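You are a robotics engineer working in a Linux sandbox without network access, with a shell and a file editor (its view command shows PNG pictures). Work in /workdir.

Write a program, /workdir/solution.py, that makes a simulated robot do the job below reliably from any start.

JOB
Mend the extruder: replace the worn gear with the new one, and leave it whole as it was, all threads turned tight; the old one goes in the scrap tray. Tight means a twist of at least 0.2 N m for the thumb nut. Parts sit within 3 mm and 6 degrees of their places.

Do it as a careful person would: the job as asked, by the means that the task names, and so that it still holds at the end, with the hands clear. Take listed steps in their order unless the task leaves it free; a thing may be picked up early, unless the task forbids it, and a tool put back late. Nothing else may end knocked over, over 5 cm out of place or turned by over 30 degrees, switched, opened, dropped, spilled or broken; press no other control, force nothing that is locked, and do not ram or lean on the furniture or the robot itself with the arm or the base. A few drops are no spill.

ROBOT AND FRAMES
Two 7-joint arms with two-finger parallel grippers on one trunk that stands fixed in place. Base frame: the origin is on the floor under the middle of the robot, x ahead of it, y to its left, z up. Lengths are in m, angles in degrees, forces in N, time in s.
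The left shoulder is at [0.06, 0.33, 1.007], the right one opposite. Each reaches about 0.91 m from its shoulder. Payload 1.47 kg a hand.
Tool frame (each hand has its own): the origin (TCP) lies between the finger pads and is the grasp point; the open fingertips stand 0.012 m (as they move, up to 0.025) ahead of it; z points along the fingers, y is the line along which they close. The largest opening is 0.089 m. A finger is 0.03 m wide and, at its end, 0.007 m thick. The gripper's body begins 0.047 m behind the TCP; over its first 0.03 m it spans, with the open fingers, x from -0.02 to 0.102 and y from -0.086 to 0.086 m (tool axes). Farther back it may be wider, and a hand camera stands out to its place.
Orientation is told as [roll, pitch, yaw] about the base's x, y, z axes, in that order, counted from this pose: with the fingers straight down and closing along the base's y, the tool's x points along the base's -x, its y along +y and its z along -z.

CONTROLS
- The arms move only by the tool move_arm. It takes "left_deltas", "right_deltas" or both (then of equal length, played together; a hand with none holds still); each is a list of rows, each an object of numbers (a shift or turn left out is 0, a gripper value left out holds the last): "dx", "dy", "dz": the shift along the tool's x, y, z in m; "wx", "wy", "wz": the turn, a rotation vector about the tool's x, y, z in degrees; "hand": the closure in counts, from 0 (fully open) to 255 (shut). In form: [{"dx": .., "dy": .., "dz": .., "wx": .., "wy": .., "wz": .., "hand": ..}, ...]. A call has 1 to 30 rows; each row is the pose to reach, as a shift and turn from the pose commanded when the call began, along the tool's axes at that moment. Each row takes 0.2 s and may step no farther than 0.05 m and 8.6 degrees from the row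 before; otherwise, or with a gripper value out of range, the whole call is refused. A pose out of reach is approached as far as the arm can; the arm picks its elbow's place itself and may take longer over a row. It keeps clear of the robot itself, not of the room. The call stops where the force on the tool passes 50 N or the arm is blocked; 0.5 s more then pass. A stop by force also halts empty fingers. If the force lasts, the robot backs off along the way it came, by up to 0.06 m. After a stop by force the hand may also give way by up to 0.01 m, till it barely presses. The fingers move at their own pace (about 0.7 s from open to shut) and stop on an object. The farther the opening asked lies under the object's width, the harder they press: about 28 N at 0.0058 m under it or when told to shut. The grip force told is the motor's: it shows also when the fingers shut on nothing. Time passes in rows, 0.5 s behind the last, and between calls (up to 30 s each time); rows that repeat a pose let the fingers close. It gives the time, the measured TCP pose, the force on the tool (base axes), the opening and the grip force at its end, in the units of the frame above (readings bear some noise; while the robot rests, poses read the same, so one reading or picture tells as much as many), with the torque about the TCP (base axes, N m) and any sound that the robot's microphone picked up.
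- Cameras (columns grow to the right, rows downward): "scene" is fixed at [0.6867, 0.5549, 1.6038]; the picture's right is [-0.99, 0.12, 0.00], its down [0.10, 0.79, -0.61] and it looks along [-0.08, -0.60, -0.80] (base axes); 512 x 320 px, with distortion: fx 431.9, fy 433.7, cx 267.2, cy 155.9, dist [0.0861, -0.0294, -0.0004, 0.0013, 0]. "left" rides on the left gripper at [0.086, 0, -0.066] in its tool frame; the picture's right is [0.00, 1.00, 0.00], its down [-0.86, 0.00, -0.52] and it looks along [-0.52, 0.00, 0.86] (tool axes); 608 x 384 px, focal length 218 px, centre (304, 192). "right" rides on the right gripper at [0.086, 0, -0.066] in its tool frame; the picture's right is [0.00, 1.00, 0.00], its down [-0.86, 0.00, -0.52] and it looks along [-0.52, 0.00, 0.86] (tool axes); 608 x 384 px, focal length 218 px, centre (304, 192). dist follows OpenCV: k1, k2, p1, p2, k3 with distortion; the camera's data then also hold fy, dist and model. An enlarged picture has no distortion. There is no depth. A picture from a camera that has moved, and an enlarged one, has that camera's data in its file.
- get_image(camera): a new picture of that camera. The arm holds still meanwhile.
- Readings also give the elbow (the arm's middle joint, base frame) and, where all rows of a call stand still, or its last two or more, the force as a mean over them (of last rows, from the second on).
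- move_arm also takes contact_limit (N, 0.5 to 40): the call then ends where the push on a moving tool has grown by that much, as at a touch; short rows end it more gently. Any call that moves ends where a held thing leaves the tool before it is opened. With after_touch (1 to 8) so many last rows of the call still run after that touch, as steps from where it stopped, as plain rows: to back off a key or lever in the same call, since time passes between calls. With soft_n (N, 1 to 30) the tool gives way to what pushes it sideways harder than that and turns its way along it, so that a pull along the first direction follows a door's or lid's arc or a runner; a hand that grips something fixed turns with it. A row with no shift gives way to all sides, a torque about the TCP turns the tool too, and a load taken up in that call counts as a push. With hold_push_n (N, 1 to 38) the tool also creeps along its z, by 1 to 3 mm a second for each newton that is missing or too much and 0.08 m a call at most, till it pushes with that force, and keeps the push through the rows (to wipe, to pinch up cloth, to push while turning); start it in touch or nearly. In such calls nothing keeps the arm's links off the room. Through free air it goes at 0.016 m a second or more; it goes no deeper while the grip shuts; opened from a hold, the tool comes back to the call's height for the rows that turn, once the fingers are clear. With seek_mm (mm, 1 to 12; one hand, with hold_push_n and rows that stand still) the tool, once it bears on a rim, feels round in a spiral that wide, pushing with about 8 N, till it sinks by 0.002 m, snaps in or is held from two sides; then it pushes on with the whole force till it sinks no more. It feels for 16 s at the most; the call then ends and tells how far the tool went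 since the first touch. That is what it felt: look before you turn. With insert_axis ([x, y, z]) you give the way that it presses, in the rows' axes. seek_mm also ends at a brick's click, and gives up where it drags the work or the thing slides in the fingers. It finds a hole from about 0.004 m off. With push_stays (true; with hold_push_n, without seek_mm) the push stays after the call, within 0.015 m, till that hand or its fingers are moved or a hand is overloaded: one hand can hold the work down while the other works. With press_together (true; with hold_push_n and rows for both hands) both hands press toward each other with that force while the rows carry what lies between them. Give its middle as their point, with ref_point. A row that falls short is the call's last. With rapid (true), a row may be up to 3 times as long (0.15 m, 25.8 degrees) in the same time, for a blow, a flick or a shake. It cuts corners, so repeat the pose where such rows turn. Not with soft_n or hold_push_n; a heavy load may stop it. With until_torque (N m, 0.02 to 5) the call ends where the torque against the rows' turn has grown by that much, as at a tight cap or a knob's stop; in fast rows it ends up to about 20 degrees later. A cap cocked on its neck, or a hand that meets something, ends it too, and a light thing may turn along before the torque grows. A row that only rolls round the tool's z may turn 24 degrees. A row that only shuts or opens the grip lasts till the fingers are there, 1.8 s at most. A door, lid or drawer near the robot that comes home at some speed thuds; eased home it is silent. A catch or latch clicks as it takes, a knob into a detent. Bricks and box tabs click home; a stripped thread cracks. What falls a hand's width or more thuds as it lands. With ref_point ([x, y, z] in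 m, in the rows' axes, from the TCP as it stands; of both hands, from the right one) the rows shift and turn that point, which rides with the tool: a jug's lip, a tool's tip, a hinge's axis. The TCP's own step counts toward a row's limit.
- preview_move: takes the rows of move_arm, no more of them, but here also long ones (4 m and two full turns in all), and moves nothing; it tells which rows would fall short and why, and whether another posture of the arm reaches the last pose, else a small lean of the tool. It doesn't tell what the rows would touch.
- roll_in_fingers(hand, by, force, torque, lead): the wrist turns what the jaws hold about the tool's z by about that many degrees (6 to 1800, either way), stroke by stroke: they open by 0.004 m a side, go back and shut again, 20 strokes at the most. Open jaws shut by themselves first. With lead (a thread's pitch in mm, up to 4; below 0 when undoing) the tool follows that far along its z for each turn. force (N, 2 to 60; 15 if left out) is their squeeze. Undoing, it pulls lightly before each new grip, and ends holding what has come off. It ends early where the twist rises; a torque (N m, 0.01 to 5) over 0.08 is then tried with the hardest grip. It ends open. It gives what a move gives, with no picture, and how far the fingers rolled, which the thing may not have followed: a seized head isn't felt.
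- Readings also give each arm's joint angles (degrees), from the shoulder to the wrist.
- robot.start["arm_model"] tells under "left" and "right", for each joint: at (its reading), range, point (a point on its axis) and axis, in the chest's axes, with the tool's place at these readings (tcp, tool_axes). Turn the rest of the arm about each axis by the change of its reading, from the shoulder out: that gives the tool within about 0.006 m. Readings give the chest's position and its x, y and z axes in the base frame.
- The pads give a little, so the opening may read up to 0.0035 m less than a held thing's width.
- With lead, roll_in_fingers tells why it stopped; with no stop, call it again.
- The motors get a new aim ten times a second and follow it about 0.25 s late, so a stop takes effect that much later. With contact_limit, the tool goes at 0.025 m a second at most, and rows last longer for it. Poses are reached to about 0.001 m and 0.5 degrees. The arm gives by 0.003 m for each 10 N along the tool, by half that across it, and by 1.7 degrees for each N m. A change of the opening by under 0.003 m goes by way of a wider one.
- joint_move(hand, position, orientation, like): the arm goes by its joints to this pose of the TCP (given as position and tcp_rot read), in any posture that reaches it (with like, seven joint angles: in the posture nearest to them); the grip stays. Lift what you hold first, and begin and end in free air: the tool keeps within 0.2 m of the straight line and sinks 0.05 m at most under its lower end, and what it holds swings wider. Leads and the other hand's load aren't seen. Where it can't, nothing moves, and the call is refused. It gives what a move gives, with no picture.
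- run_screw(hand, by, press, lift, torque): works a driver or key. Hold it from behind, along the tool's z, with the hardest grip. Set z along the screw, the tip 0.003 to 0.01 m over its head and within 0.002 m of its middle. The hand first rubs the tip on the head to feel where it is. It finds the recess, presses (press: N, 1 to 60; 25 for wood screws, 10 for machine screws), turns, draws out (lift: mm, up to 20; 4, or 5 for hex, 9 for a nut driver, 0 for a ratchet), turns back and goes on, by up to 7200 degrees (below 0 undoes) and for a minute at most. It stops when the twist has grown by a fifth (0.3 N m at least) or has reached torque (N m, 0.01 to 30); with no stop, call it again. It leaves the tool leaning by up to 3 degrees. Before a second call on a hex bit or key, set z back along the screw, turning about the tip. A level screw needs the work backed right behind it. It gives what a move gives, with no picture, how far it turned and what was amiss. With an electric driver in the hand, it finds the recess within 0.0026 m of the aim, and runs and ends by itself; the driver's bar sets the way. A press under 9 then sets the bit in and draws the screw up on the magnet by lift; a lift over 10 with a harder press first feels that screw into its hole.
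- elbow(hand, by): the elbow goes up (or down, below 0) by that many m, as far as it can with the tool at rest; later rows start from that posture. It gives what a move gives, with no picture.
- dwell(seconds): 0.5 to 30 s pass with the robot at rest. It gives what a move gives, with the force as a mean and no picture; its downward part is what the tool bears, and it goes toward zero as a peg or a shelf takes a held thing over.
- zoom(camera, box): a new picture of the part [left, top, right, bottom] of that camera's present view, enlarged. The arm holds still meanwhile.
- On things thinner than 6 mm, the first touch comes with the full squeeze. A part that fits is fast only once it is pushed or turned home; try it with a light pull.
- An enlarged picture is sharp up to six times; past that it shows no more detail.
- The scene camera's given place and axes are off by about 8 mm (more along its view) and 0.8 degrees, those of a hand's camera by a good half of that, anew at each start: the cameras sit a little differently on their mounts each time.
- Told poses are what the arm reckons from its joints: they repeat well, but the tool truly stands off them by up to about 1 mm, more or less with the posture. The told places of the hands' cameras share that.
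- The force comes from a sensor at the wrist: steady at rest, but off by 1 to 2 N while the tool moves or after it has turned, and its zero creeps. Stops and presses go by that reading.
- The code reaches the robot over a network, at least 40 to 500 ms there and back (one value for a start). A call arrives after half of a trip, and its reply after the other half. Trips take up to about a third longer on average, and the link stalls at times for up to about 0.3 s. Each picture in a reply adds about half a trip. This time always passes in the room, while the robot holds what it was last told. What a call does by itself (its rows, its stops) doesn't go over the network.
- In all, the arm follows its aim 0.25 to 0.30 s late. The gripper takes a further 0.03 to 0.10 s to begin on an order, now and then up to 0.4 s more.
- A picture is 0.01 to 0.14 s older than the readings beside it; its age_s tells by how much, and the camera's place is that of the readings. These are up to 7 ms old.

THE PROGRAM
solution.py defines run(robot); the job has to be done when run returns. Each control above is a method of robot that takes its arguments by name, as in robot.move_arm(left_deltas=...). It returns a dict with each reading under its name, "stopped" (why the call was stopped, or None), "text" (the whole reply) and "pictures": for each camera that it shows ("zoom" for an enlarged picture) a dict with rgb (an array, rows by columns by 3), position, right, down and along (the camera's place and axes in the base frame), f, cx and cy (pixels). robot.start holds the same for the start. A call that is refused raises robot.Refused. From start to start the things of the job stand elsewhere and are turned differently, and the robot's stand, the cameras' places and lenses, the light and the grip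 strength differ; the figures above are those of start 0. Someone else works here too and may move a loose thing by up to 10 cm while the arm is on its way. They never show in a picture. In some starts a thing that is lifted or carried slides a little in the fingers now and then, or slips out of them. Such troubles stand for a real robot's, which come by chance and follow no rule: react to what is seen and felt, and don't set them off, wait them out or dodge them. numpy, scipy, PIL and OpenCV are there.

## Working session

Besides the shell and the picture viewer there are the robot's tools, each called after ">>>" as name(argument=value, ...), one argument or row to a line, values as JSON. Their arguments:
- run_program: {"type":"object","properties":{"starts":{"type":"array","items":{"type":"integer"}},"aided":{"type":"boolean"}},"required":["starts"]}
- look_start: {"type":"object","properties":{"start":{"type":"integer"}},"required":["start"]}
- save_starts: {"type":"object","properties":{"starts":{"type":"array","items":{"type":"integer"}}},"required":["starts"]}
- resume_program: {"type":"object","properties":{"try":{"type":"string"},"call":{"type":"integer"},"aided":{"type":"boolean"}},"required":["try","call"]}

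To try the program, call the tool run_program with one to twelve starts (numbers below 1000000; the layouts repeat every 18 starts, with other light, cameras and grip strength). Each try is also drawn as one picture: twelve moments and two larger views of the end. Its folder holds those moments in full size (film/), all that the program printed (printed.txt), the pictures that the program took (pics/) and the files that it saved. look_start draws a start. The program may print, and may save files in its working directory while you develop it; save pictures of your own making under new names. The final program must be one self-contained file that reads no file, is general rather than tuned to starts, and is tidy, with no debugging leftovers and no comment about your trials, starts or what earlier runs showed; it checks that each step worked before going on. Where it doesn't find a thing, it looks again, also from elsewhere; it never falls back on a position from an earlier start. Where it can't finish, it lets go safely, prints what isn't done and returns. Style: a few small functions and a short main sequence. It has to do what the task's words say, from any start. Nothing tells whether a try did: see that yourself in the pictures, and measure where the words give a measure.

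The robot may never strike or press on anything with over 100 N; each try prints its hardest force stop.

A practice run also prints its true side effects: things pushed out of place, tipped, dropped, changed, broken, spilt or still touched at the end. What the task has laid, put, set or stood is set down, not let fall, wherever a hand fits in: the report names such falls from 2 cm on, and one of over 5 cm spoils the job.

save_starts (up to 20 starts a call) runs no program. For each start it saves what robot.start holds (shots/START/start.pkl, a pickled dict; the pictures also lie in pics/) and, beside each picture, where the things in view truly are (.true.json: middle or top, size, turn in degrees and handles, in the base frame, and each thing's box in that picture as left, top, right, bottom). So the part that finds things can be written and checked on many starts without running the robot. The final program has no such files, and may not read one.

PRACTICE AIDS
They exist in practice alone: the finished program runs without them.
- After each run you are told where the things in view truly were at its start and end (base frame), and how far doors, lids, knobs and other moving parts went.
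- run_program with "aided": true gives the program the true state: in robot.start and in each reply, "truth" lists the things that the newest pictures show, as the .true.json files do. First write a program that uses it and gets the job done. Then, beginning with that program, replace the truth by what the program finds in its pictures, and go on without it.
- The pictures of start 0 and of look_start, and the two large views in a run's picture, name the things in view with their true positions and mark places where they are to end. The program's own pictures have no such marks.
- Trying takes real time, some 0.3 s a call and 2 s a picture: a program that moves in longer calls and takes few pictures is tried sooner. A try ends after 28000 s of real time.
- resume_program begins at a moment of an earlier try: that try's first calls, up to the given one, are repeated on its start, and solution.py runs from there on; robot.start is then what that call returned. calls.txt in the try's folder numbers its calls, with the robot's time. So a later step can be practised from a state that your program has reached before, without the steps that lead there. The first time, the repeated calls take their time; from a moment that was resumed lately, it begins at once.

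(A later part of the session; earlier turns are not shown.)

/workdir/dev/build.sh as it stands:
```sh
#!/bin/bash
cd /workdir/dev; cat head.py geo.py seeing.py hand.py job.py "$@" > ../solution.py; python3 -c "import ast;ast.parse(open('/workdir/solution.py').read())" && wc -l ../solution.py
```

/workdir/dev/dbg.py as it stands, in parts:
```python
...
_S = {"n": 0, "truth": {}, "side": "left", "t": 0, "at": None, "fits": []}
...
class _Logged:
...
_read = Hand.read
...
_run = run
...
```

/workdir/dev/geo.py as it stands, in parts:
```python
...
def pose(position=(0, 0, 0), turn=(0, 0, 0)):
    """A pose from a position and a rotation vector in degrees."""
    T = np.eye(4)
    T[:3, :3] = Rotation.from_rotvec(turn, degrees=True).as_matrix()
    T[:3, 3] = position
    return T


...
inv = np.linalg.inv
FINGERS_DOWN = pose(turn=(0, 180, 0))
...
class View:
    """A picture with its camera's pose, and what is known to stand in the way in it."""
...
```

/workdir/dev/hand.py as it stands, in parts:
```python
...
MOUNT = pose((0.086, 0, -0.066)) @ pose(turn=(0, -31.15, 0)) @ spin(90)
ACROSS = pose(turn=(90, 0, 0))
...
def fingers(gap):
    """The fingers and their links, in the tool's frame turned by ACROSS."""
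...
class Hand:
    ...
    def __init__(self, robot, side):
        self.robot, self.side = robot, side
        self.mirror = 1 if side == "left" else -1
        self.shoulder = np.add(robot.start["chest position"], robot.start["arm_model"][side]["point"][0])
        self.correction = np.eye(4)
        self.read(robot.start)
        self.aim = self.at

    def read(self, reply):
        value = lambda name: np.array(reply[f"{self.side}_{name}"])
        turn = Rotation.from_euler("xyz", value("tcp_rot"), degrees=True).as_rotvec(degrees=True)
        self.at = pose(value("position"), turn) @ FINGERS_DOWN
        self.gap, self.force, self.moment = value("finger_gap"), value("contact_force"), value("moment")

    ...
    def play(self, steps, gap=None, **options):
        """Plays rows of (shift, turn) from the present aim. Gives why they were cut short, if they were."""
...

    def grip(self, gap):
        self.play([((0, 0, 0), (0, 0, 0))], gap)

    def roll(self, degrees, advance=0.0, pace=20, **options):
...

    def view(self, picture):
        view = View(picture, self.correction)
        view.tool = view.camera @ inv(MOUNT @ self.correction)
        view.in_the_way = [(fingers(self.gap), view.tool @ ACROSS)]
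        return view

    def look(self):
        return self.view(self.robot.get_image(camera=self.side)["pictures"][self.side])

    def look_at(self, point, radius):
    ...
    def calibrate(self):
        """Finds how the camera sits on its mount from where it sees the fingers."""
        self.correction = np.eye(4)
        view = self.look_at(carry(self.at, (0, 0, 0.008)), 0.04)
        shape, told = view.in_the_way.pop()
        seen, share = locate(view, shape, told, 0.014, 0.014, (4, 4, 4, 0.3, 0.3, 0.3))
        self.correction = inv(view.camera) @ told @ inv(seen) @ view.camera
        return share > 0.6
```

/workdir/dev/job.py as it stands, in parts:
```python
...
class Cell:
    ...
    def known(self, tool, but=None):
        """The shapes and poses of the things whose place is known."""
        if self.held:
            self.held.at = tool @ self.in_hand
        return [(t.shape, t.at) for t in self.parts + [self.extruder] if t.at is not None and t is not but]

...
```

```bash
cd /workdir/dev; cat job.py; cat dbg.py
```

```text
# ---------------------------------------------------------------- the things

STUD, DOWEL, IDLER = (-24, 17), (24, -17), (18.6, 2)
PLATE_HEIGHT = 0.060
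EXTRUDER = [block(110, 100, -60, -48, rounded=1.5), block(42, 42, -48, -5.5, rounded=5, blank=True),
            block(67.8, 51.9, -5.5, 0, rounded=1.5), disc(2.4, 0, 15),
            disc(5.9, 0, 22, STUD), disc(2.8, 22, 33.5, STUD),
            disc(6, 0, 22, DOWEL), disc(3.1, 22, 26.6, DOWEL), disc(1.6, 29.9, 30, DOWEL),
            disc(6.3, 0, 8.2, IDLER), disc(2.7, 8.2, 8.21, IDLER),
            block(8, 11, 0, 7.5, (11, 20.9)), block(8, 11, 0, 7.5, (11, -20.9))]
NUT = [disc(13, -2, 7, sides=12), disc(7, -7, -2), disc(3.3, 7, 7.01), disc(3.3, -7.01, -7)]
COVER = [block(68, 52, -4, 4, clear=True), disc(3.5, -4, 4, STUD, clear=True), disc(3.5, -4, 4, DOWEL, clear=True)]
GEAR = [disc(9, 0, 9.4), disc(8.4, 9.4, 10), disc(10, -10, 0), disc(2.75, 10, 10.01), disc(2.75, -10.01, -10)]

USUAL_BENCH_HEIGHT = 0.74
PITCH = 0.001
TIGHT = 0.32


class Thing:
    """period: the turn after which it looks the same (0: round). at: where it was last seen."""

    def __init__(self, name, shape, colour, radius, period):
        self.name, self.shape, self.colour, self.radius, self.period = name, shape, colour, radius, period
        self.at = None

    def turns(self, within=180):
        half = min(self.period / 2, within)
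        return [spin(a) for a in np.arange(-half, half + 1, 5)]


class Part(Thing):
    """Measures in mm. bite: how far the fingers go down its side. seat: its middle on the extruder.
    entry: how far over its seat it is clear of the pins."""

    def __init__(self, name, shape, colour, radius, period, width, height, bite, seat, entry, grip_yaws):
        super().__init__(name, shape, colour, radius * MM, period)
        self.width, self.height, self.bite, self.entry = width * MM, height * MM, bite * MM, entry * MM
        self.seat, self.grip_yaws = pose(np.array(seat) * MM), grip_yaws
        self.opening = self.width + 0.014


def gear(name, colour):
    return Part(name, GEAR, colour, 13, 0, 18, 20, 9, (0, 0, 10), 18, range(0, 360, 10))


# ---------------------------------------------------------------- seeing them

class Cell:
    """The bench, the things on it, and the hand that works there."""

    def __init__(self, robot):
        self.robot, self.bench = robot, Bench(USUAL_BENCH_HEIGHT)
        self.extruder = Thing("extruder", EXTRUDER, "dark", 0.05, 360)
        self.nut = Part("thumb nut", NUT, "brass", 15, 30, 25.1, 14, 11, (*STUD, 37), 6, range(15, 360, 30))
        self.cover = Part("cover", COVER, "tinted", 40, 180, 52, 8, 7, (0, 0, 26), 14, (0, 180))
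        self.worn_gear, self.new_gear = gear("worn gear", "dark"), gear("new gear", "brass")
        self.parts = [self.nut, self.cover, self.worn_gear, self.new_gear]
        self.hand = self.held = self.in_hand = None
        self.middle = None

    def known(self, tool, but=None):
        """The shapes and poses of the things whose place is known."""
        if self.held:
            self.held.at = tool @ self.in_hand
        return [(t.shape, t.at) for t in self.parts + [self.extruder] if t.at is not None and t is not but]

    def seat(self, part):
        return self.extruder.at @ part.seat

    def dark_base(self, view):
        """The middle of the dark patch that has most of the bench and its trays round it."""
        a = np.radians(np.arange(0, 360, 10))
        ring = 0.09 * np.c_[np.cos(a), np.sin(a), 0 * a]
        bare = lambda p: np.mean(self.bench.read(self.bench.kind, p + ring) != Bench.UNKNOWN)
        patches = blobs(view, colours(view.rgb)["dark"] & ~view.hidden(), self.bench.height + 0.012, 0.006, 0.025)
        return max((p for p in patches if bare(p) > 0.5), key=bare, default=None)

    def chart(self):
        view = self.hand.look()
        view.in_the_way += self.known(view.tool)
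        self.bench.update(view, within=0.5)
        return view

    def overviews(self):
        """Wide pictures of the bench from one side after the other."""
        for heading in (40, 320, 130, 230, 180):
            heading = heading if self.hand.mirror > 0 else 360 - heading
            above = np.r_[self.middle[:2], self.bench.height + 0.25]
            self.travel(self.hand.drawn_in(self.hand.headed(above, heading)), None if self.held else FULL_GAP)
            yield self.chart()

    def measure(self, thing, guess, reach, depth, turns, freedom):
        view = self.hand.look_at(guess[:3, 3], thing.radius + reach)
        view.in_the_way += self.known(view.tool, but=thing)
        T, share = locate(view, thing.shape, guess, reach, depth, freedom, turns)
        return T if share > (0.45 if thing is self.extruder else 0.6) else None

    def sight(self, thing, reach=0.008):
        """Measures a thing that stands near where it was last seen. Gives whether it is there."""
        firm = thing is self.extruder
        thing.at = self.measure(thing, thing.at, reach, 0 if firm else 0.006,
                                thing.turns(30 if thing is self.nut else 10),
                                (2, 2, 0 if firm else 2, 0, 0, 2 * bool(thing.period)))
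        return thing.at is not None

    def sight_held(self):
        """Measures how the part lies in the fingers, where it may slide and tip."""
        part = self.held
        pivot = inv(self.in_hand)[:3, 1]
        view = self.hand.look_at(carry(self.hand.at, self.in_hand[:3, 3]), part.radius + 0.006)
        T, share = locate(view, part.shape, view.tool @ self.in_hand, 0.005, 0.008,
                          (2, 2, 2, 1.5, 1.5, 1.5 * bool(part.period)),
                          [pose(turn=pivot * a) for a in range(-15, 16, 5)])
        if share < 0.55:
            raise Trouble(f"the {part.name} is not to be seen in the fingers")
        self.in_hand = inv(view.tool) @ T

    def find_extruder(self):
        self.extruder.at = None
        for view in self.overviews():
            base = self.dark_base(view)
            if base is not None:
                guess = pose(np.r_[base[:2], self.bench.height + PLATE_HEIGHT])
                self.extruder.at = self.measure(self.extruder, guess, 0.02, 0.015, self.extruder.turns(),
                                                (2, 2, 2, 0, 0, 2))
            if self.extruder.at is not None:
                self.middle = self.extruder.at[:3, 3]
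                return
        raise Trouble("the extruder is nowhere to be seen")

    def find(self, part):
        """Looks all over the bench for a part."""
        part.at = None
        level = self.bench.height + part.height
        for view in self.overviews():
            relief = self.bench.relief(self.middle[:2])
            view.in_the_way = [(shape, T) for shape, T in view.in_the_way if shape not in (EXTRUDER, COVER)]
            area = (part.width + 0.004) ** 2
            patches = blobs(view, colours(view.rgb)[part.colour] & ~view.hidden(), level, 0.15 * area, 4 * area)
            patches = [p for p in patches if self.bench.read(relief, p) < 0.04]
            for patch in sorted(patches, key=lambda p: np.linalg.norm(p - self.middle))[:4]:
                part.at = self.measure(part, pose(patch - part.height / 2 * UP), 0.012, 0.015, part.turns(),
                                       (2, 2, 3, 0, 0, 2 * bool(part.period)))
                if part.at is not None:
                    return
        raise Trouble(f"the {part.name} is nowhere to be seen")

    def find_tray(self):
        """The middle of the scrap tray."""
        for view in self.overviews():
            red = ndimage.binary_closing(colours(view.rgb)["red"], iterations=2)
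            for middle in blobs(view, red, self.bench.height + 0.015, 0.007, 0.012):
                return middle
        raise Trouble("the scrap tray is nowhere to be seen")

    # ------------------------------------------------------------ choosing ways

    def best(self, tools, gap, but=None, heading=None):
        """Of these poses of the tool, the one that is in reach, keeps clear of things and needs least turning."""
        hand, relief = self.hand, self.bench.relief(self.middle[:2])
        heading = hand.heading(hand.aim) if heading is None else heading
        points = np.array([carry(T, hand_outline(gap)) for T in tools])
        sunk = np.maximum(self.bench.read(relief, points) + self.bench.height - points[..., 2], 0)
        for shape, T in self.known(hand.at, but):
            for prism in shape:
                sunk += np.maximum(0.005 - prism.distance(carry(inv(T), points)), 0)
        cost = [s.sum() / MM + 10 * hand.overreach(T) / MM + 5 * max(0, abs(hand.heading(T) - 180) - 155)
                + 0.01 * abs(hand.heading(T) - heading) + 0.3 * lean_of(T @ FINGERS_DOWN)
                for s, T in zip(sunk, tools)]
        return tools[int(np.argmin(cost))]

    def travel(self, goal, gap=None):
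        """Up, over everything, and down to the goal."""
        hand = self.hand
        height = max(self.bench.height + 0.165, goal[2, 3])
        over = [hand.drawn_in(shifted(T, max(0, height - T[2, 3]) * UP)) for T in (hand.aim, goal)]
        hand.move(over[0])
        hand.move(over[1], goal, gap=gap)

    def free_spots(self, part):
        """Places of bare bench for a part, the handiest first."""
        self.chart()
        bench, room = self.bench, self.bench.room()
        away = lambda p: np.linalg.norm(bench.cells - p[:2], axis=2)
        room = np.minimum(room, away(self.middle) - 0.07)
        for other in self.parts:
            if other is not part and other.at is not None:
                room = np.minimum(room, away(other.at[:3, 3]) - other.radius)
        reach = away(self.hand.shoulder)
        cost = away(self.middle) + 5 * np.maximum(part.radius + 0.035 - room, 0)
        cost[(room < part.radius + 0.01) | (reach > 0.67) | (reach < 0.3)] = np.inf
        if np.isinf(cost.min()):
            raise Trouble(f"there is no room for the {part.name}")
        return bench.cells[np.unravel_index(cost.argmin(), cost.shape)]


def lean_of(T):
    return np.degrees(np.arccos(min(1.0, T[2, 2])))


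# ---------------------------------------------------------------- handling parts

def grasps(part, leans=(0,)):
    """Poses of the tool that grip a standing part from above, with the fingers clear of what it stands on."""
    found = []
    for lean in leans:
        tips = max(part.height / 2 - part.bite, 0.015 * abs(np.sin(np.radians(lean))) + MM - part.height / 2)
        back = pose(turn=(0, lean, 0)) @ pose((0, 0, -fingertip(part.width)))
        found += [part.at @ tool_pose((0, 0, tips), yaw) @ back for yaw in part.grip_yaws]
    return found


def approach(cell, part, heading=None):
    """Brings the open fingers down round a part, after a look at it from just above."""
    hand, leans = cell.hand, (0, -10, 10, -20, 20, -30, 30)
    for _ in range(4):
        if part.at is None:
            cell.find(part)
        grasp = cell.best(grasps(part, leans), part.opening, part, heading)
        cell.travel(hand.drawn_in(shifted(grasp, 0.04 * UP)), part.opening)
        if cell.sight(part):
            break
    else:
        raise Trouble(f"the {part.name} can't be seen from close by")
    grasp = cell.best(grasps(part, leans), part.opening, part)
    hand.settle(shifted(grasp, (part.bite + 0.005) * UP))
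    if hand.lower(part.bite + 0.005, 5):
        raise Trouble(f"the fingers met something at the {part.name}")


def close_on(cell, part):
    cell.hand.grip(0)
    if abs(cell.hand.gap - part.width + MM) > 3 * MM:
        cell.hand.grip(part.opening)
        raise Trouble(f"the fingers did not close on the {part.name}")


def lift(cell, part):
    """Lifts the gripped part, clear of its pins if it is on them."""
    cell.held, cell.in_hand = part, inv(cell.hand.at) @ part.at
    if cell.hand.follow([shifted(cell.hand.aim, (part.entry + 0.004) * UP)], step=0.003, contact_limit=5):
        raise Trouble(f"the {part.name} did not come away")
    cell.sight_held()


def take(cell, part):
    if cell.held is not part:
        approach(cell, part)
        close_on(cell, part)
        lift(cell, part)


def let_go(cell):
    part, hand = cell.held, cell.hand
    at = hand.at @ cell.in_hand
    part.at, cell.held = pose(at[:3, 3], (0, 0, yaw_of(at))), None
    hand.grip(part.opening)
    hand.rise(0.03, step=0.015)


def set_down(cell, spot, floor):
    """Stands the held part on a spot, feeling for the floor there."""
    part, hand = cell.held, cell.hand
    stand = np.r_[spot[:2], floor + part.height / 2]
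    placings = lambda: [pose(stand, (0, 0, a)) @ inv(cell.in_hand) for a in range(0, 360, 15)]
    cell.travel(shifted(cell.best(placings(), part.opening, part), 0.03 * UP))
    cell.sight_held()
    hand.move(shifted(cell.best(placings(), part.opening, part), 0.006 * UP), step=0.015)
    if not hand.lower(0.012, 3) or (hand.at @ cell.in_hand)[2, 3] - stand[2] > 0.004:
        raise Trouble(f"the {part.name} did not come to stand on the bench")
    let_go(cell)


def lay_aside(cell, part):
    take(cell, part)
    cell.hand.move(cell.hand.drawn_in(shifted(cell.hand.aim, (cell.bench.height + 0.18 - cell.hand.aim[2, 3]) * UP)))
    set_down(cell, cell.free_spots(part), cell.bench.height)
    if not cell.sight(part):
        raise Trouble(f"the {part.name} is not where it was set down")


def line_up(cell, part, heading=None):
    """Holds the part upright just over its pins. Gives the tool's pose for the part on its seat."""
    hand = cell.hand
    take(cell, part)
    if lean_of(cell.in_hand @ FINGERS_DOWN) > 6 or abs(cell.in_hand[0, 3]) > 0.006:
        lay_aside(cell, part)
        take(cell, part)
    turns = (0, 180) if part is cell.cover else range(0, 360, 5)
    seatings = lambda: [cell.seat(part) @ spin(a) @ inv(cell.in_hand) for a in turns]
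    goal = cell.best(seatings(), part.opening, part, heading)
    cell.travel(hand.drawn_in(shifted(goal, (part.entry + 0.018) * UP)))
    for _ in range(4):
        if not cell.sight(cell.extruder):
            cell.find_extruder()
            raise Trouble("the extruder has been moved")
        cell.sight_held()
        goal = min(seatings(), key=lambda T: np.linalg.norm(turn_of(inv(T) @ hand.aim)))
        over = shifted(goal, (part.entry + 0.004) * UP)
        miss = hand.at @ cell.in_hand[:, 3] - over @ cell.in_hand[:, 3]
        if np.linalg.norm(miss[:2]) < 0.5 * MM and abs(miss[2]) < 2 * MM:
            break
        hand.settle(over)
    return goal


def check_seated(cell, part):
    part.at = cell.seat(part) if part.at is None else part.at
    if not (cell.sight(cell.extruder) and cell.sight(part)):
        raise Trouble(f"the {part.name} is not to be seen on the extruder")
    off = part.at[:3, 3] - cell.seat(part)[:3, 3]
    if np.linalg.norm(off) > 2.5 * MM:
        raise Trouble(f"the {part.name} is {np.linalg.norm(off) / MM:.1f} mm off its seat")


def fit(cell, part):
    """Slides the gear or the cover down onto its seat."""
    hand = cell.hand
    goal = line_up(cell, part)
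    hand.lower(hand.at[2, 3] - goal[2, 3] + 0.003, 6)
    cell.sight_held()
    if (hand.at @ cell.in_hand)[2, 3] - cell.seat(part)[2, 3] > 1.5 * MM:
        raise Trouble(f"the {part.name} did not go down onto its seat")
    let_go(cell)
    check_seated(cell, part)


# ---------------------------------------------------------------- the thumb nut

STROKE = 270
PRESS = 0.004


def regrip_nut(cell, heading):
    """Turns the open fingers back round the nut and grips it on two flats. Gives its height over the seat."""
    hand, nut = cell.hand, cell.nut
    hand.grip(nut.opening)
    hand.roll(hand.heading(hand.aim) - heading)
    if not cell.sight(nut, 0.005):
        raise Trouble("the thumb nut is not on its stud")
    hand.settle(min(grasps(nut), key=lambda T: abs(hand.heading(T) - heading)))
    close_on(cell, nut)
    return nut.at[2, 3] - cell.seat(nut)[2, 3]


def turn_nut(cell, degrees, **options):
    cut_short = cell.hand.roll(degrees, PITCH * degrees / 360, **options)
    cell.nut.at = shifted(cell.nut.at, -PITCH * degrees / 360 * UP)
    return cut_short


def on_thread(cell):
    """A light pull tells whether the thread holds the nut."""
    hand, start = cell.hand, cell.hand.aim
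    holds = hand.follow([shifted(start, 0.003 * UP)], step=0.0005, contact_limit=3)
    if holds:
        hand.move(start)
    return bool(holds)


def undo_nut(cell):
    hand, nut = cell.hand, cell.nut
    approach(cell, nut, heading=45)
    for _ in range(14):
        height = regrip_nut(cell, 45)
        if height < 0.5 * MM:
            hand.rise(-PRESS)
            turn_nut(cell, -60, pace=6)
            hand.rise(PRESS)
            turn_nut(cell, 60 - STROKE)
        else:
            turn_nut(cell, -STROKE)
        if height > nut.entry - 2 * MM and not on_thread(cell):
            nut.at = shifted(nut.at, 0.003 * UP) @ spin(STROKE)
            return lift(cell, nut)
    raise Trouble("the thumb nut does not come off")


def start_nut(cell):
    """Sets the nut on the stud and turns it about its own axis, pressing lightly, till the thread has it."""
    hand, nut = cell.hand, cell.nut
    line_up(cell, nut, heading=325)
    if not hand.lower(0.012, 3):
        raise Trouble("the thumb nut did not meet the stud")
    hand.rise(-0.0015)
    axis = pose((hand.aim @ cell.in_hand)[:3, 3])
    angles = np.arange(7.5, hand.heading(hand.aim) - 30, 7.5)
    hand.follow([axis @ pose((0, 0, -PITCH * a / 360), (0, 0, -a)) @ inv(axis) @ hand.aim for a in angles])
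    hand.rise(0.0015)
    if not on_thread(cell):
        raise Trouble("the thread did not take the thumb nut")
    at = hand.at @ cell.in_hand
    nut.at, cell.held = pose(at[:3, 3], (0, 0, yaw_of(at))), None


def tighten_nut(cell):
    hand = cell.hand
    for _ in range(14):
        height = regrip_nut(cell, 315)
        if height > 1.2 * MM:
            turn_nut(cell, STROKE, until_torque=0.2)
            continue
        hand.rise(-PRESS)
        for _ in range(STROKE // 90):
            if turn_nut(cell, 90, pace=3, until_torque=TIGHT):
                hand.grip(cell.nut.opening)
                hand.rise(0.035, step=0.015)
                return check_seated(cell, cell.nut)
        hand.rise(PRESS)
    raise Trouble("the thumb nut does not get tight")


# ---------------------------------------------------------------- the job

def choose_hand(cell):
    """Takes the arm with the shorter reach to the work, and swings the other one aside."""
    robot = cell.robot
    view = View(robot.start["pictures"]["scene"])
    cell.bench.update(view, within=3)
    cell.middle = cell.dark_base(view)
    if cell.middle is None:
        raise Trouble("the extruder is nowhere to be seen")
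    masks, relief = colours(view.rgb), cell.bench.relief(cell.middle[:2])
    level = cell.bench.height + 0.015
    places = [(cell.middle, 0.58)] + [(p, 0.63) for p in blobs(view, masks["red"], level, 0.004, 0.02)]
    places += [(p, 0.68) for p in blobs(view, masks["brass"], level, 0.0001, 0.0007) if cell.bench.read(relief, p) < 0.04]
    strain = lambda hand: max(np.linalg.norm((p - hand.shoulder)[:2]) - easy for p, easy in places)
    cell.hand, idle = sorted((Hand(robot, "left"), Hand(robot, "right")), key=strain)
    idle.unfold(idle.shoulder + (0.28, 0.08 * idle.mirror, 0.05), 180 - 130 * idle.mirror)
    toward = (cell.middle - cell.hand.shoulder) * (1, 1, 0)
    cell.hand.unfold(cell.hand.shoulder + 0.42 * toward / np.linalg.norm(toward), 180 - 140 * cell.hand.mirror)


def survey(cell):
    hand = cell.hand
    hand.grip(0.04)
    if not hand.calibrate():
        raise Trouble("the camera does not see the fingers")
    cell.find_extruder()
    for part in (cell.nut, cell.cover, cell.worn_gear):
        part.at = cell.seat(part)
    cell.find(cell.new_gear)
    approach(cell, cell.nut, heading=45)
    if not cell.sight(cell.nut):
        raise Trouble("the thumb nut is not on its stud")
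    error = cell.nut.at[2, 3] - cell.seat(cell.nut)[2, 3]
    cell.extruder.at = shifted(cell.extruder.at, error * UP)
    cell.bench.height = cell.extruder.at[2, 3] - PLATE_HEIGHT


def take_off(cell, part):
    if cell.sight(cell.extruder):
        part.at = cell.seat(part)
    take(cell, part)


def scrap(cell):
    take_off(cell, cell.worn_gear)
    set_down(cell, cell.find_tray(), cell.bench.height + 0.004)
    cell.sight(cell.worn_gear)


def run(robot):
    cell = Cell(robot)
    choose_hand(cell)
    survey(cell)
    undo_nut(cell)
    lay_aside(cell, cell.nut)
    lay_aside(cell, cell.cover)
    take(cell, cell.worn_gear)
    set_down(cell, cell.find_tray(), cell.bench.height + 0.004)
    cell.sight(cell.worn_gear)
    fit(cell, cell.new_gear)
    fit(cell, cell.cover)
    start_nut(cell)
    tighten_nut(cell)
    cell.hand.move(cell.hand.drawn_in(shifted(cell.hand.aim, 0.1 * UP)))


# ================================================================ logging (development only)
import time as _time, traceback as _tb, pickle as _pickle
np.set_printoptions(precision=1, suppress=True, linewidth=200)
_S = {"n": 0, "truth": {}, "side": "left", "t": 0, "at": None, "fits": []}
_NAMES = {id(NUT): "nut", id(COVER): "cover", id(GEAR): "gear", id(EXTRUDER): "extruder"}


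class _Logged:
    def __init__(self, robot):
        self._r, self.start, self.Refused = robot, robot.start, robot.Refused

    def __getattr__(self, name):
        def call(**kw):
            r = getattr(self._r, name)(**kw)
            _S["n"] += 1
            for t in r.get("truth", []) or []:
                if "centre" in t: _S["truth"][t["name"]] = (t["centre"], t["yaw"], t["tilt"])
            side = kw.get("hand") or ("left" if "left_deltas" in kw else "right" if "right_deltas" in kw else _S["side"])
            if name in ("zoom", "get_image"):
                if _S.get(name) is None: _S[name] = 1; print("KEYS", name, list(r))
                return r
            _S["side"], _S["t"] = side, r["time"]
            g = lambda k: r[side + "_" + k]
            rows = kw.get(side + "_deltas", [{}]); last = rows[-1]
            opts = {k: v for k, v in kw.items() if "deltas" not in k and k not in ("like", "hand", "position", "orientation")}
            who = "<".join(f.name for f in _tb.extract_stack()[-2:-8:-1] if f.name not in ("play", "follow", "move", "<lambda>", "run", "_run", "wrapped"))
            print(f"  #{_S['n']} t{r['time']:.0f} {who[:34]} n{len(rows)} h{rows[0].get('hand','')} {opts or ''} p{np.array(g('position'))*1000} r{g('tcp_rot')} F{g('contact_force')} Mz{g('moment')[2]} gap{g('finger_gap')*1000:.1f}"
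                  + (f" STOP {r['stopped'][:130]}" if r["stopped"] else "")
                  + "".join(" !" + l[:150] for l in r["text"].split("\n") if "reach" in l or "sound" in l.lower() or "heard" in l or "microphone" in l))
            return r
        return call


_locate = locate
def locate(view, shape, T, reach, depth, freedom, turns=(np.eye(4),)):
    t0 = _time.process_time()
    R, share = _locate(view, shape, T, reach, depth, freedom, turns)
    name = _NAMES.get(id(shape), "fingers")
    who = "<".join(f.name for f in _tb.extract_stack()[-2:-6:-1] if f.name not in ("measure", "wrapped"))
    key = {"nut": ["thumb nut"], "cover": ["gear cover"], "gear": ["new gear", "worn gear"], "extruder": ["extruder"]}.get(name, [])
    true = [_S["truth"][k] for k in key if k in _S["truth"]]
    true = min(true, key=lambda t: np.linalg.norm(np.array(t[0]) - R[:3, 3])) if true else None
    H = inv(view.tool) @ R
    txt = f"FIT #{_S['n']} {name} {who} share {share:.2f} at {R[:3,3]*1000} yaw {yaw_of(R):.1f} lean {lean_of(R):.1f} moved {(R-T)[:3,3]*1000} intool {H[:3,3]*1000}"
    print(txt, f"true {true}" if true else "", f"cpu {_time.process_time()-t0:.1f} camtool-reading {(view.tool-_S['at'])[:3,3]*1000}")
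    _S["fits"].append(dict(n=_S["n"], name=name, who=who, camera=view.camera, tool=view.tool, at=_S["at"], f=view.f, centre=view.centre, guess=T, R=R, share=share, reach=reach, depth=depth,
                           freedom=freedom, turns=turns, gap=_S["gap"], true=true, others=[(_NAMES.get(id(s), "fingers"), P) for s, P in view.in_the_way],
                           png=cv2.imencode(".png", view.rgb)[1].tobytes()))
    return R, share


_read = Hand.read
def _logged_read(self, reply):
    _read(self, reply); _S["at"], _S["gap"] = self.at, float(self.gap)
Hand.read = _logged_read

_init = Trouble.__init__
def _trouble(self, *a):
    _init(self, *a); print("TROUBLE", *a, _S["truth"])
Trouble.__init__ = _trouble

_run = run
def run(robot):
    try:
        _run(_Logged(robot))
    except Exception:
        _tb.print_exc(file=__import__("sys").stdout)
    finally:
        _pickle.dump(_S["fits"], open("fits.pkl", "wb"))
        print("END t", _S["t"], "calls", _S["n"])
```

```bash
cd /workdir; cut -c1-330 runs/006_start0/printed.txt | head -90; ls runs/006_start0
```

```text
  #1 t2 unfold<choose_hand<<module><_run_c n1 h  p[ 339.9 -410.2 1057.1] r[0.0, 0.0, -66.2] F[1.0, 0.4, 2.0] Mz0.02 gap88.8
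  #2 t4 unfold<choose_hand<<module><_run_c n1 h  p[ 443.1  158.2 1007.1] r[0.3, 0.1, 15.7] F[-0.4, -0.2, 0.6] Mz0.01 gap88.8
  #3 t5 grip<survey<<module> n1 h140  p[ 442.9  158.4 1007. ] r[0.2, 0.0, 15.7] F[0.2, -0.2, 0.5] Mz0.01 gap39.9
KEYS zoom ['stopped', 'text', '2.37 times; it has an f, cx and cy of its own', 'truth', 'pictures']
FIT #4 fingers calibrate<survey<run<run share 0.96 at [ 443.4  156.1 1004.5] yaw -164.1 lean 89.8 moved [ 0.2 -2.4 -2.2] intool [ 0.5 -2.3  2.2]  cpu 0.5 camtool-reading [ 0.3  0.1 -0.3]
  #5 t7 travel<overviews<find_extruder n1 h  p[ 442.9  158.4 1007. ] r[0.2, 0.0, 15.7] F[-0.2, 0.1, 0.5] Mz0.01 gap39.9
  #6 t9 travel<overviews<find_extruder n8 h0  p[675.9  56.4 990.9] r[-0.4, -0.1, 16.2] F[-0.6, 0.2, 0.0] Mz0.01 gap88.4
KEYS get_image ['stopped', 'text', 'taken', 'truth', 'pictures']
FIT #8 extruder find_extruder<survey<run share 0.76 at [679.1  57.9 798. ] yaw -134.8 lean 0.0 moved [ 0.5  1.3 -2. ] intool [ -2.8   1.9 192.3] true ([0.677, 0.058, 0.788], -135.0, 0) cpu 12.1 camtool-reading [ 0.3 -0.1 -0.6]
  #9 t23 travel<overviews<find n1 h  p[675.9  56.5 990.9] r[-0.4, -0.1, 16.2] F[-0.1, 0.5, 0.1] Mz0.02 gap88.4
  #10 t24 travel<overviews<find n2 h0  p[677.8  60.7 991.2] r[-0.4, -0.1, 16.7] F[0.4, -0.2, 0.3] Mz0.01 gap88.4
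FIT #12 gear find<survey<run share 0.90 at [710.8 142.7 750.2] yaw 0.0 lean 0.0 moved [4.2 3.2 0.2] intool [-54.3  70.9 240.2] true ([0.71, 0.143, 0.75], 166.0, 0) cpu 0.2 camtool-reading [ 0.1 -0.3 -0.5]
  #13 t26 travel<approach<survey n1 h  p[677.8  60.6 991.1] r[-0.4, -0.1, 16.6] F[0.1, -0.3, 0.0] Mz0.02 gap88.4
  #14 t28 travel<approach<survey n4 h143  p[708.6  63.9 897.4] r[-0.1, 0.0, 30.4] F[-0.1, -0.4, -0.2] Mz0.03 gap38.3
FIT #15 nut sight<approach<survey share 1.00 at [707.   62.6 836.2] yaw -135.0 lean 0.0 moved [-1.1 -0.4  1.2] intool [ 2.8  0.3 61.2] true ([0.706, 0.063, 0.837], -135.0, 0) cpu 1.1 camtool-reading [0.8 0.  0.1]
  #16 t30 settle<approach<survey n3 h  p[708.   63.4 874.7] r[-0.2, 0.0, 30.4] F[0.0, 0.1, 0.9] Mz0.02 gap38.3
  #17 t31 settle<approach<survey n1 h  p[706.9  62.8 873.5] r[-0.2, 0.0, 29.9] F[0.5, 0.3, 0.3] Mz0.02 gap38.3
  #18 t34 lower<approach<survey n9 h {'contact_limit': 5} p[707.6  62.  856.8] r[-0.2, 0.0, 29.9] F[-0.1, 0.0, 0.0] Mz0.0 gap38.3
FIT #19 nut sight<survey<run share 1.00 at [706.8  62.1 836.5] yaw -134.9 lean 0.0 moved [-0.2 -0.5  0.2] intool [ 0.5  0.7 20.3] true ([0.706, 0.063, 0.837], -135.0, 0) cpu 0.8 camtool-reading [-0.1 -0.1 -0.1]
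  #20 t36 roll<<module><_run_code n1 h  p[707.5  63.1 856.7] r[-0.2, 0.0, 22.2] F[0.2, 0.3, -0.1] Mz0.0 gap38.3
FIT #21 nut sight<run<run share 1.00 at [706.9  62.3 836. ] yaw -135.2 lean 0.0 moved [ 0.1  0.2 -0.5] intool [ 0.9 -0.3 20.2] true ([0.706, 0.063, 0.837], -135.0, 0) cpu 0.7 camtool-reading [ 0.1 -0.2 -0.5]
  #22 t38 <module><_run_code<_run_module_as_ n1 h {'seconds': 1} p[707.3  62.9 856.7] r[-0.2, 0.0, 22.3] F[0.0, 0.1, 0.0] Mz-0.01 gap38.3
rest [707.3  62.9 856.7]
FIT #23 nut sight<run<run share 1.00 at [706.9  62.2 836. ] yaw -135.2 lean 0.0 moved [-0. -0.  0.] intool [ 0.8 -0.2 20.2] true ([0.706, 0.063, 0.837], -135.0, 0) cpu 0.8 camtool-reading [ 0.3 -0.1 -0.5]
  #24 t41 roll<<module><_run_code n5 h  p[707.1  62.2 857.3] r[0.0, 0.1, 112.4] F[0.5, -0.1, 0.5] Mz0.02 gap38.3
FIT #25 nut sight<run<run share 1.00 at [707.1  62.1 836.3] yaw -134.8 lean 0.0 moved [ 0.2 -0.1  0.2] intool [-0.5  0.9 20.6] true ([0.706, 0.063, 0.837], -135.0, 0) cpu 0.6 camtool-reading [ 1.  -0.1 -0.4]
  #26 t44 <module><_run_code<_run_module_as_ n1 h {'seconds': 1} p[707.2  62.5 857.1] r[0.0, 0.1, 112.1] F[0.2, -0.1, 0.2] Mz0.03 gap38.3
rest [707.2  62.5 857.1]
FIT #27 nut sight<run<run share 1.00 at [707.1  62.1 836.3] yaw -135.0 lean 0.0 moved [ 0. -0. -0.] intool [-0.3  1.  20.4] true ([0.706, 0.063, 0.837], -135.0, 0) cpu 0.5 camtool-reading [ 0.9 -0.3 -0.4]
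  #28 t46 roll<<module><_run_code n5 h  p[707.3  62.3 856.9] r[0.2, 0.2, -157.7] F[0.3, -0.2, 0.6] Mz0.04 gap38.3
FIT #29 nut sight<run<run share 1.00 at [707.1  62.5 836.1] yaw -135.2 lean 0.0 moved [ 0.   0.4 -0.1] intool [-1.3  0.1 20.2] true ([0.706, 0.063, 0.837], -135.0, 0) cpu 0.6 camtool-reading [ 0.9  0.8 -0.6]
  #30 t48 <module><_run_code<_run_module_as_ n1 h {'seconds': 1} p[706.9  62.5 857. ] r[0.2, 0.1, -157.7] F[0.4, -0.1, 0.6] Mz0.04 gap38.3
rest [706.9  62.5 857. ]
FIT #31 nut sight<run<run share 0.99 at [707.2  62.5 836.1] yaw -135.2 lean 0.0 moved [ 0.   0.  -0.1] intool [-0.9 -0.1 20.3] true ([0.706, 0.063, 0.837], -135.0, 0) cpu 0.6 camtool-reading [ 1.1  0.3 -0.6]
  #32 t51 roll<<module><_run_code n5 h  p[707.6  62.6 857.7] r[0.1, 0.0, -67.5] F[-0.3, -0.1, 0.3] Mz0.01 gap38.3
FIT #33 nut sight<run<run share 0.98 at [706.9  62.5 836. ] yaw -135.4 lean 0.0 moved [-0.2  0.  -0.1] intool [-0.2 -1.4 21. ] true ([0.706, 0.063, 0.837], -135.0, 0) cpu 0.6 camtool-reading [ 0.5  0.6 -0.7]
  #34 t54 <module><_run_code<_run_module_as_ n1 h {'seconds': 1} p[707.4  62.6 857.6] r[0.1, 0.0, -67.8] F[-0.5, -0.2, 0.7] Mz0.01 gap38.3
rest [707.4  62.6 857.6]
FIT #35 nut sight<run<run share 0.98 at [706.9  62.5 835.9] yaw -135.4 lean 0.0 moved [ 0. -0. -0.] intool [-0.2 -1.2 21.1] true ([0.706, 0.063, 0.837], -135.0, 0) cpu 0.6 camtool-reading [ 0.6  0.5 -0.6]
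  #36 t55 rise n1 h  p[707.   63.  887.4] r[0.1, 0.0, -67.8] F[-0.2, -0.3, 0.2] Mz0.01 gap38.3
  #37 t56 grip<<module><_run_code n1 h140  p[707.   62.9 887.6] r[0.1, 0.0, -67.8] F[-0.1, 0.0, 0.2] Mz0.01 gap42.2
FIT #38 fingers calibrate<run<run<<module> share 0.93 at [705.2  63.1 884.9] yaw 112.4 lean 89.8 moved [-2.4 -0.2 -2.1] intool [ 0.7 -2.3  2. ]  cpu 0.4 camtool-reading [ 0.7  0.4 -0.7]
corr [ 2.3  2.7 -1.8] [57.6 17.4 36.2]
  #39 t58 rise n1 h  p[707.3  62.5 917.2] r[0.1, -0.1, -67.8] F[0.0, -0.1, 0.9] Mz0.01 gap40.3
  #40 t59 grip<<module><_run_code n1 h0  p[707.2  62.6 916.7] r[0.1, 0.0, -67.8] F[0.1, -0.1, -0.1] Mz0.01 gap88.4
FIT #41 fingers calibrate<run<run<<module> share 0.91 at [705.1  62.6 914.3] yaw 112.5 lean 89.9 moved [-2.5 -0.3 -1.9] intool [ 0.7 -2.4  1.9]  cpu 0.3 camtool-reading [ 0.3  0.3 -0.4]
corr [ 2.6  1.1 -1.1] [-26.6   1.4  38.3]
corr0 [ 2.2  2.4 -1.9] [44.7 19.5 34.2]
END t 59.3 calls 41
calls.txt
film
film.png
fits.pkl
pics
printed.txt
solution.py
```

```bash
cd /workdir/dev; python3 - <<'E'
s=open('hand.py').read()
s=s.replace("""        self.correction = np.eye(4)
        self.read(robot.start)
""","""        self.correction, self.bias = np.eye(4), np.zeros(3)
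        self.read(robot.start)
""")
s=s.replace("""self.at = pose(value("position"), turn) @ FINGERS_DOWN""","""self.at = pose(value("position") + self.bias, turn) @ FINGERS_DOWN""")
s=s.replace("""    def grip(self, gap):
        self.play([((0, 0, 0), (0, 0, 0))], gap)
""","""    def grip(self, gap):
        self.play([((0, 0, 0), (0, 0, 0))] * 2, gap)
""")
s=s.replace("""    def view(self, picture):
        view = View(picture, self.correction)
        view.tool = view.camera @ inv(MOUNT @ self.correction)
        view.in_the_way = [(fingers(self.gap), view.tool @ ACROSS)]
        return view
""","""    def view(self, picture):
        \"\"\"The readings are brought in line with the camera's pose, so that seeing and moving agree.\"\"\"
        view = View(picture, self.correction)
        tool = view.camera @ inv(MOUNT @ self.correction)
        self.bias = self.bias + (tool - self.at)[:3, 3]
        self.at = self.aim = tool
        view.in_the_way = [(fingers(self.gap), tool @ ACROSS)]
        return view
""")
s=s.replace("(4, 4, 4, 0.3, 0.3, 0.3)","(4, 4, 4, 0.2, 0.3, 0.05)")
open('hand.py','w').write(s)
s=open('job.py').read()
s=s.replace("def known(self, tool, but=None):","def known(self, but=None):").replace("self.held.at = tool @ self.in_hand","self.held.at = self.hand.at @ self.in_hand")
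s=s.replace("self.known(view.tool)","self.known()").replace("self.known(view.tool, but=thing)","self.known(but=thing)").replace("self.known(hand.at, but)","self.known(but)")
s=s.replace("view.tool @ self.in_hand","self.hand.at @ self.in_hand").replace("inv(view.tool) @ T","inv(self.hand.at) @ T")
open('job.py','w').write(s)
s=open('dbg.py').read()
s=s.replace("view.tool","_S['hand'].at").replace("""_read(self, reply); _S["at"], _S["gap"] = self.at, float(self.gap)""","""_read(self, reply); _S["at"], _S["gap"], _S["hand"] = self.at, float(self.gap), self""")
s=s.replace("camtool-reading {(_S['hand'].at-_S['at'])[:3,3]*1000}","bias {_S['hand'].bias*1000}")
s=s.replace("""                if _S.get(name) is None: _S[name] = 1; print("KEYS", name, list(r))\n""","")
s=s.replace("""    try:
        _run(_Logged(robot))
    except Exception:
        _tb.print_exc(file=__import__("sys").stdout)
    finally:
""","""    import sys as _sys
    _out = _sys.stdout; _sys.stdout = _log = open("log.txt", "w", buffering=1)
    try:
        _run(_Logged(robot))
    except Exception:
        _tb.print_exc(file=_log)
    finally:
        _sys.stdout = _out; _log.close()
        _lines = open("log.txt").read().split("\\n")
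        for _l in [l for l in _lines if not l.startswith(("  #", "FIT")) and l][-12:]: print(_l[:150])
""")
open('dbg.py','w').write(s)
E
grep -n "view.tool" *.py | grep -v "^t[0-9]"; ./build.sh dbg.py
```

```text
1050 ../solution.py
```

>>> run_program(
  starts=[1],
  aided=true,
)

```text
start 1: the program ran to its end; ended at 380 s after 216 calls; force stops 1, the hardest at 56 N; side effects: ex cover is still touched; picture: runs/007_start1/film.png
truly, at the start (base frame, m): new gear middle [0.721, 0.015, 0.75], turned 121.0 degrees; gear cover middle [0.571, 0.023, 0.826], turned -135.0 degrees; thumb nut middle [0.6, 0.028, 0.837], turned -135.0 degrees; worn gear middle [0.571, 0.023, 0.81], turned -135.0 degrees; scrap tray top [0.497, -0.094, 0.744], turned -135.0 degrees; scrap tray middle [0.497, -0.094, 0.749], turned -135.0 degrees; extruder middle [0.571, 0.023, 0.788], turned -135.0 degrees
truly, at the end (base frame, m): new gear middle [0.721, 0.015, 0.75], turned 121.0 degrees; gear cover middle [0.572, 0.023, 0.827], turned -137.0 degrees; thumb nut middle [0.455, 0.052, 0.747], turned -135.0 degrees; worn gear middle [0.572, 0.023, 0.81], turned -135.0 degrees; scrap tray top [0.497, -0.094, 0.744], turned -135.0 degrees; extruder middle [0.572, 0.023, 0.788], turned -135.0 degrees; spares tray middle [0.688, 0.097, 0.745], turned -135.0 degrees; scrap tray middle [0.497, -0.094, 0.749], turned -135.0 degrees; extruder leaflet middle [0.813, -0.103, 0.873], turned -141.0 degrees; folded blue t-shirt middle [0.752, 0.309, 0.771], turned -134.0 degrees
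  File "solution.py", line 745, in take
    approach(cell, part)
    ~~~~~~~~^^^^^^^^^^^^
  File "solution.py", line 717, in approach
    cell.travel(hand.drawn_in(shifted(grasp, 0.04 * UP)), part.opening)
    ~~~~~~~~~~~^^^^^^^^^^^^^^^^^^^^^^^^^^^^^^^^^^^^^^^^^^^^^^^^^^^^^^^^
  File "solution.py", line 675, in travel
    hand.move(over[1], goal, gap=gap)
    ~~~~~~~~~^^^^^^^^^^^^^^^^^^^^^^^^
  File "solution.py", line 437, in move
    raise Trouble(f"a move was cut short ({cut_short})")
<run_path>.Trouble: a move was cut short (stopped in row 10 (left hand): the force on the tool passed its limit at 56 N (the readings are from after t
END t 380.2 calls 216
```

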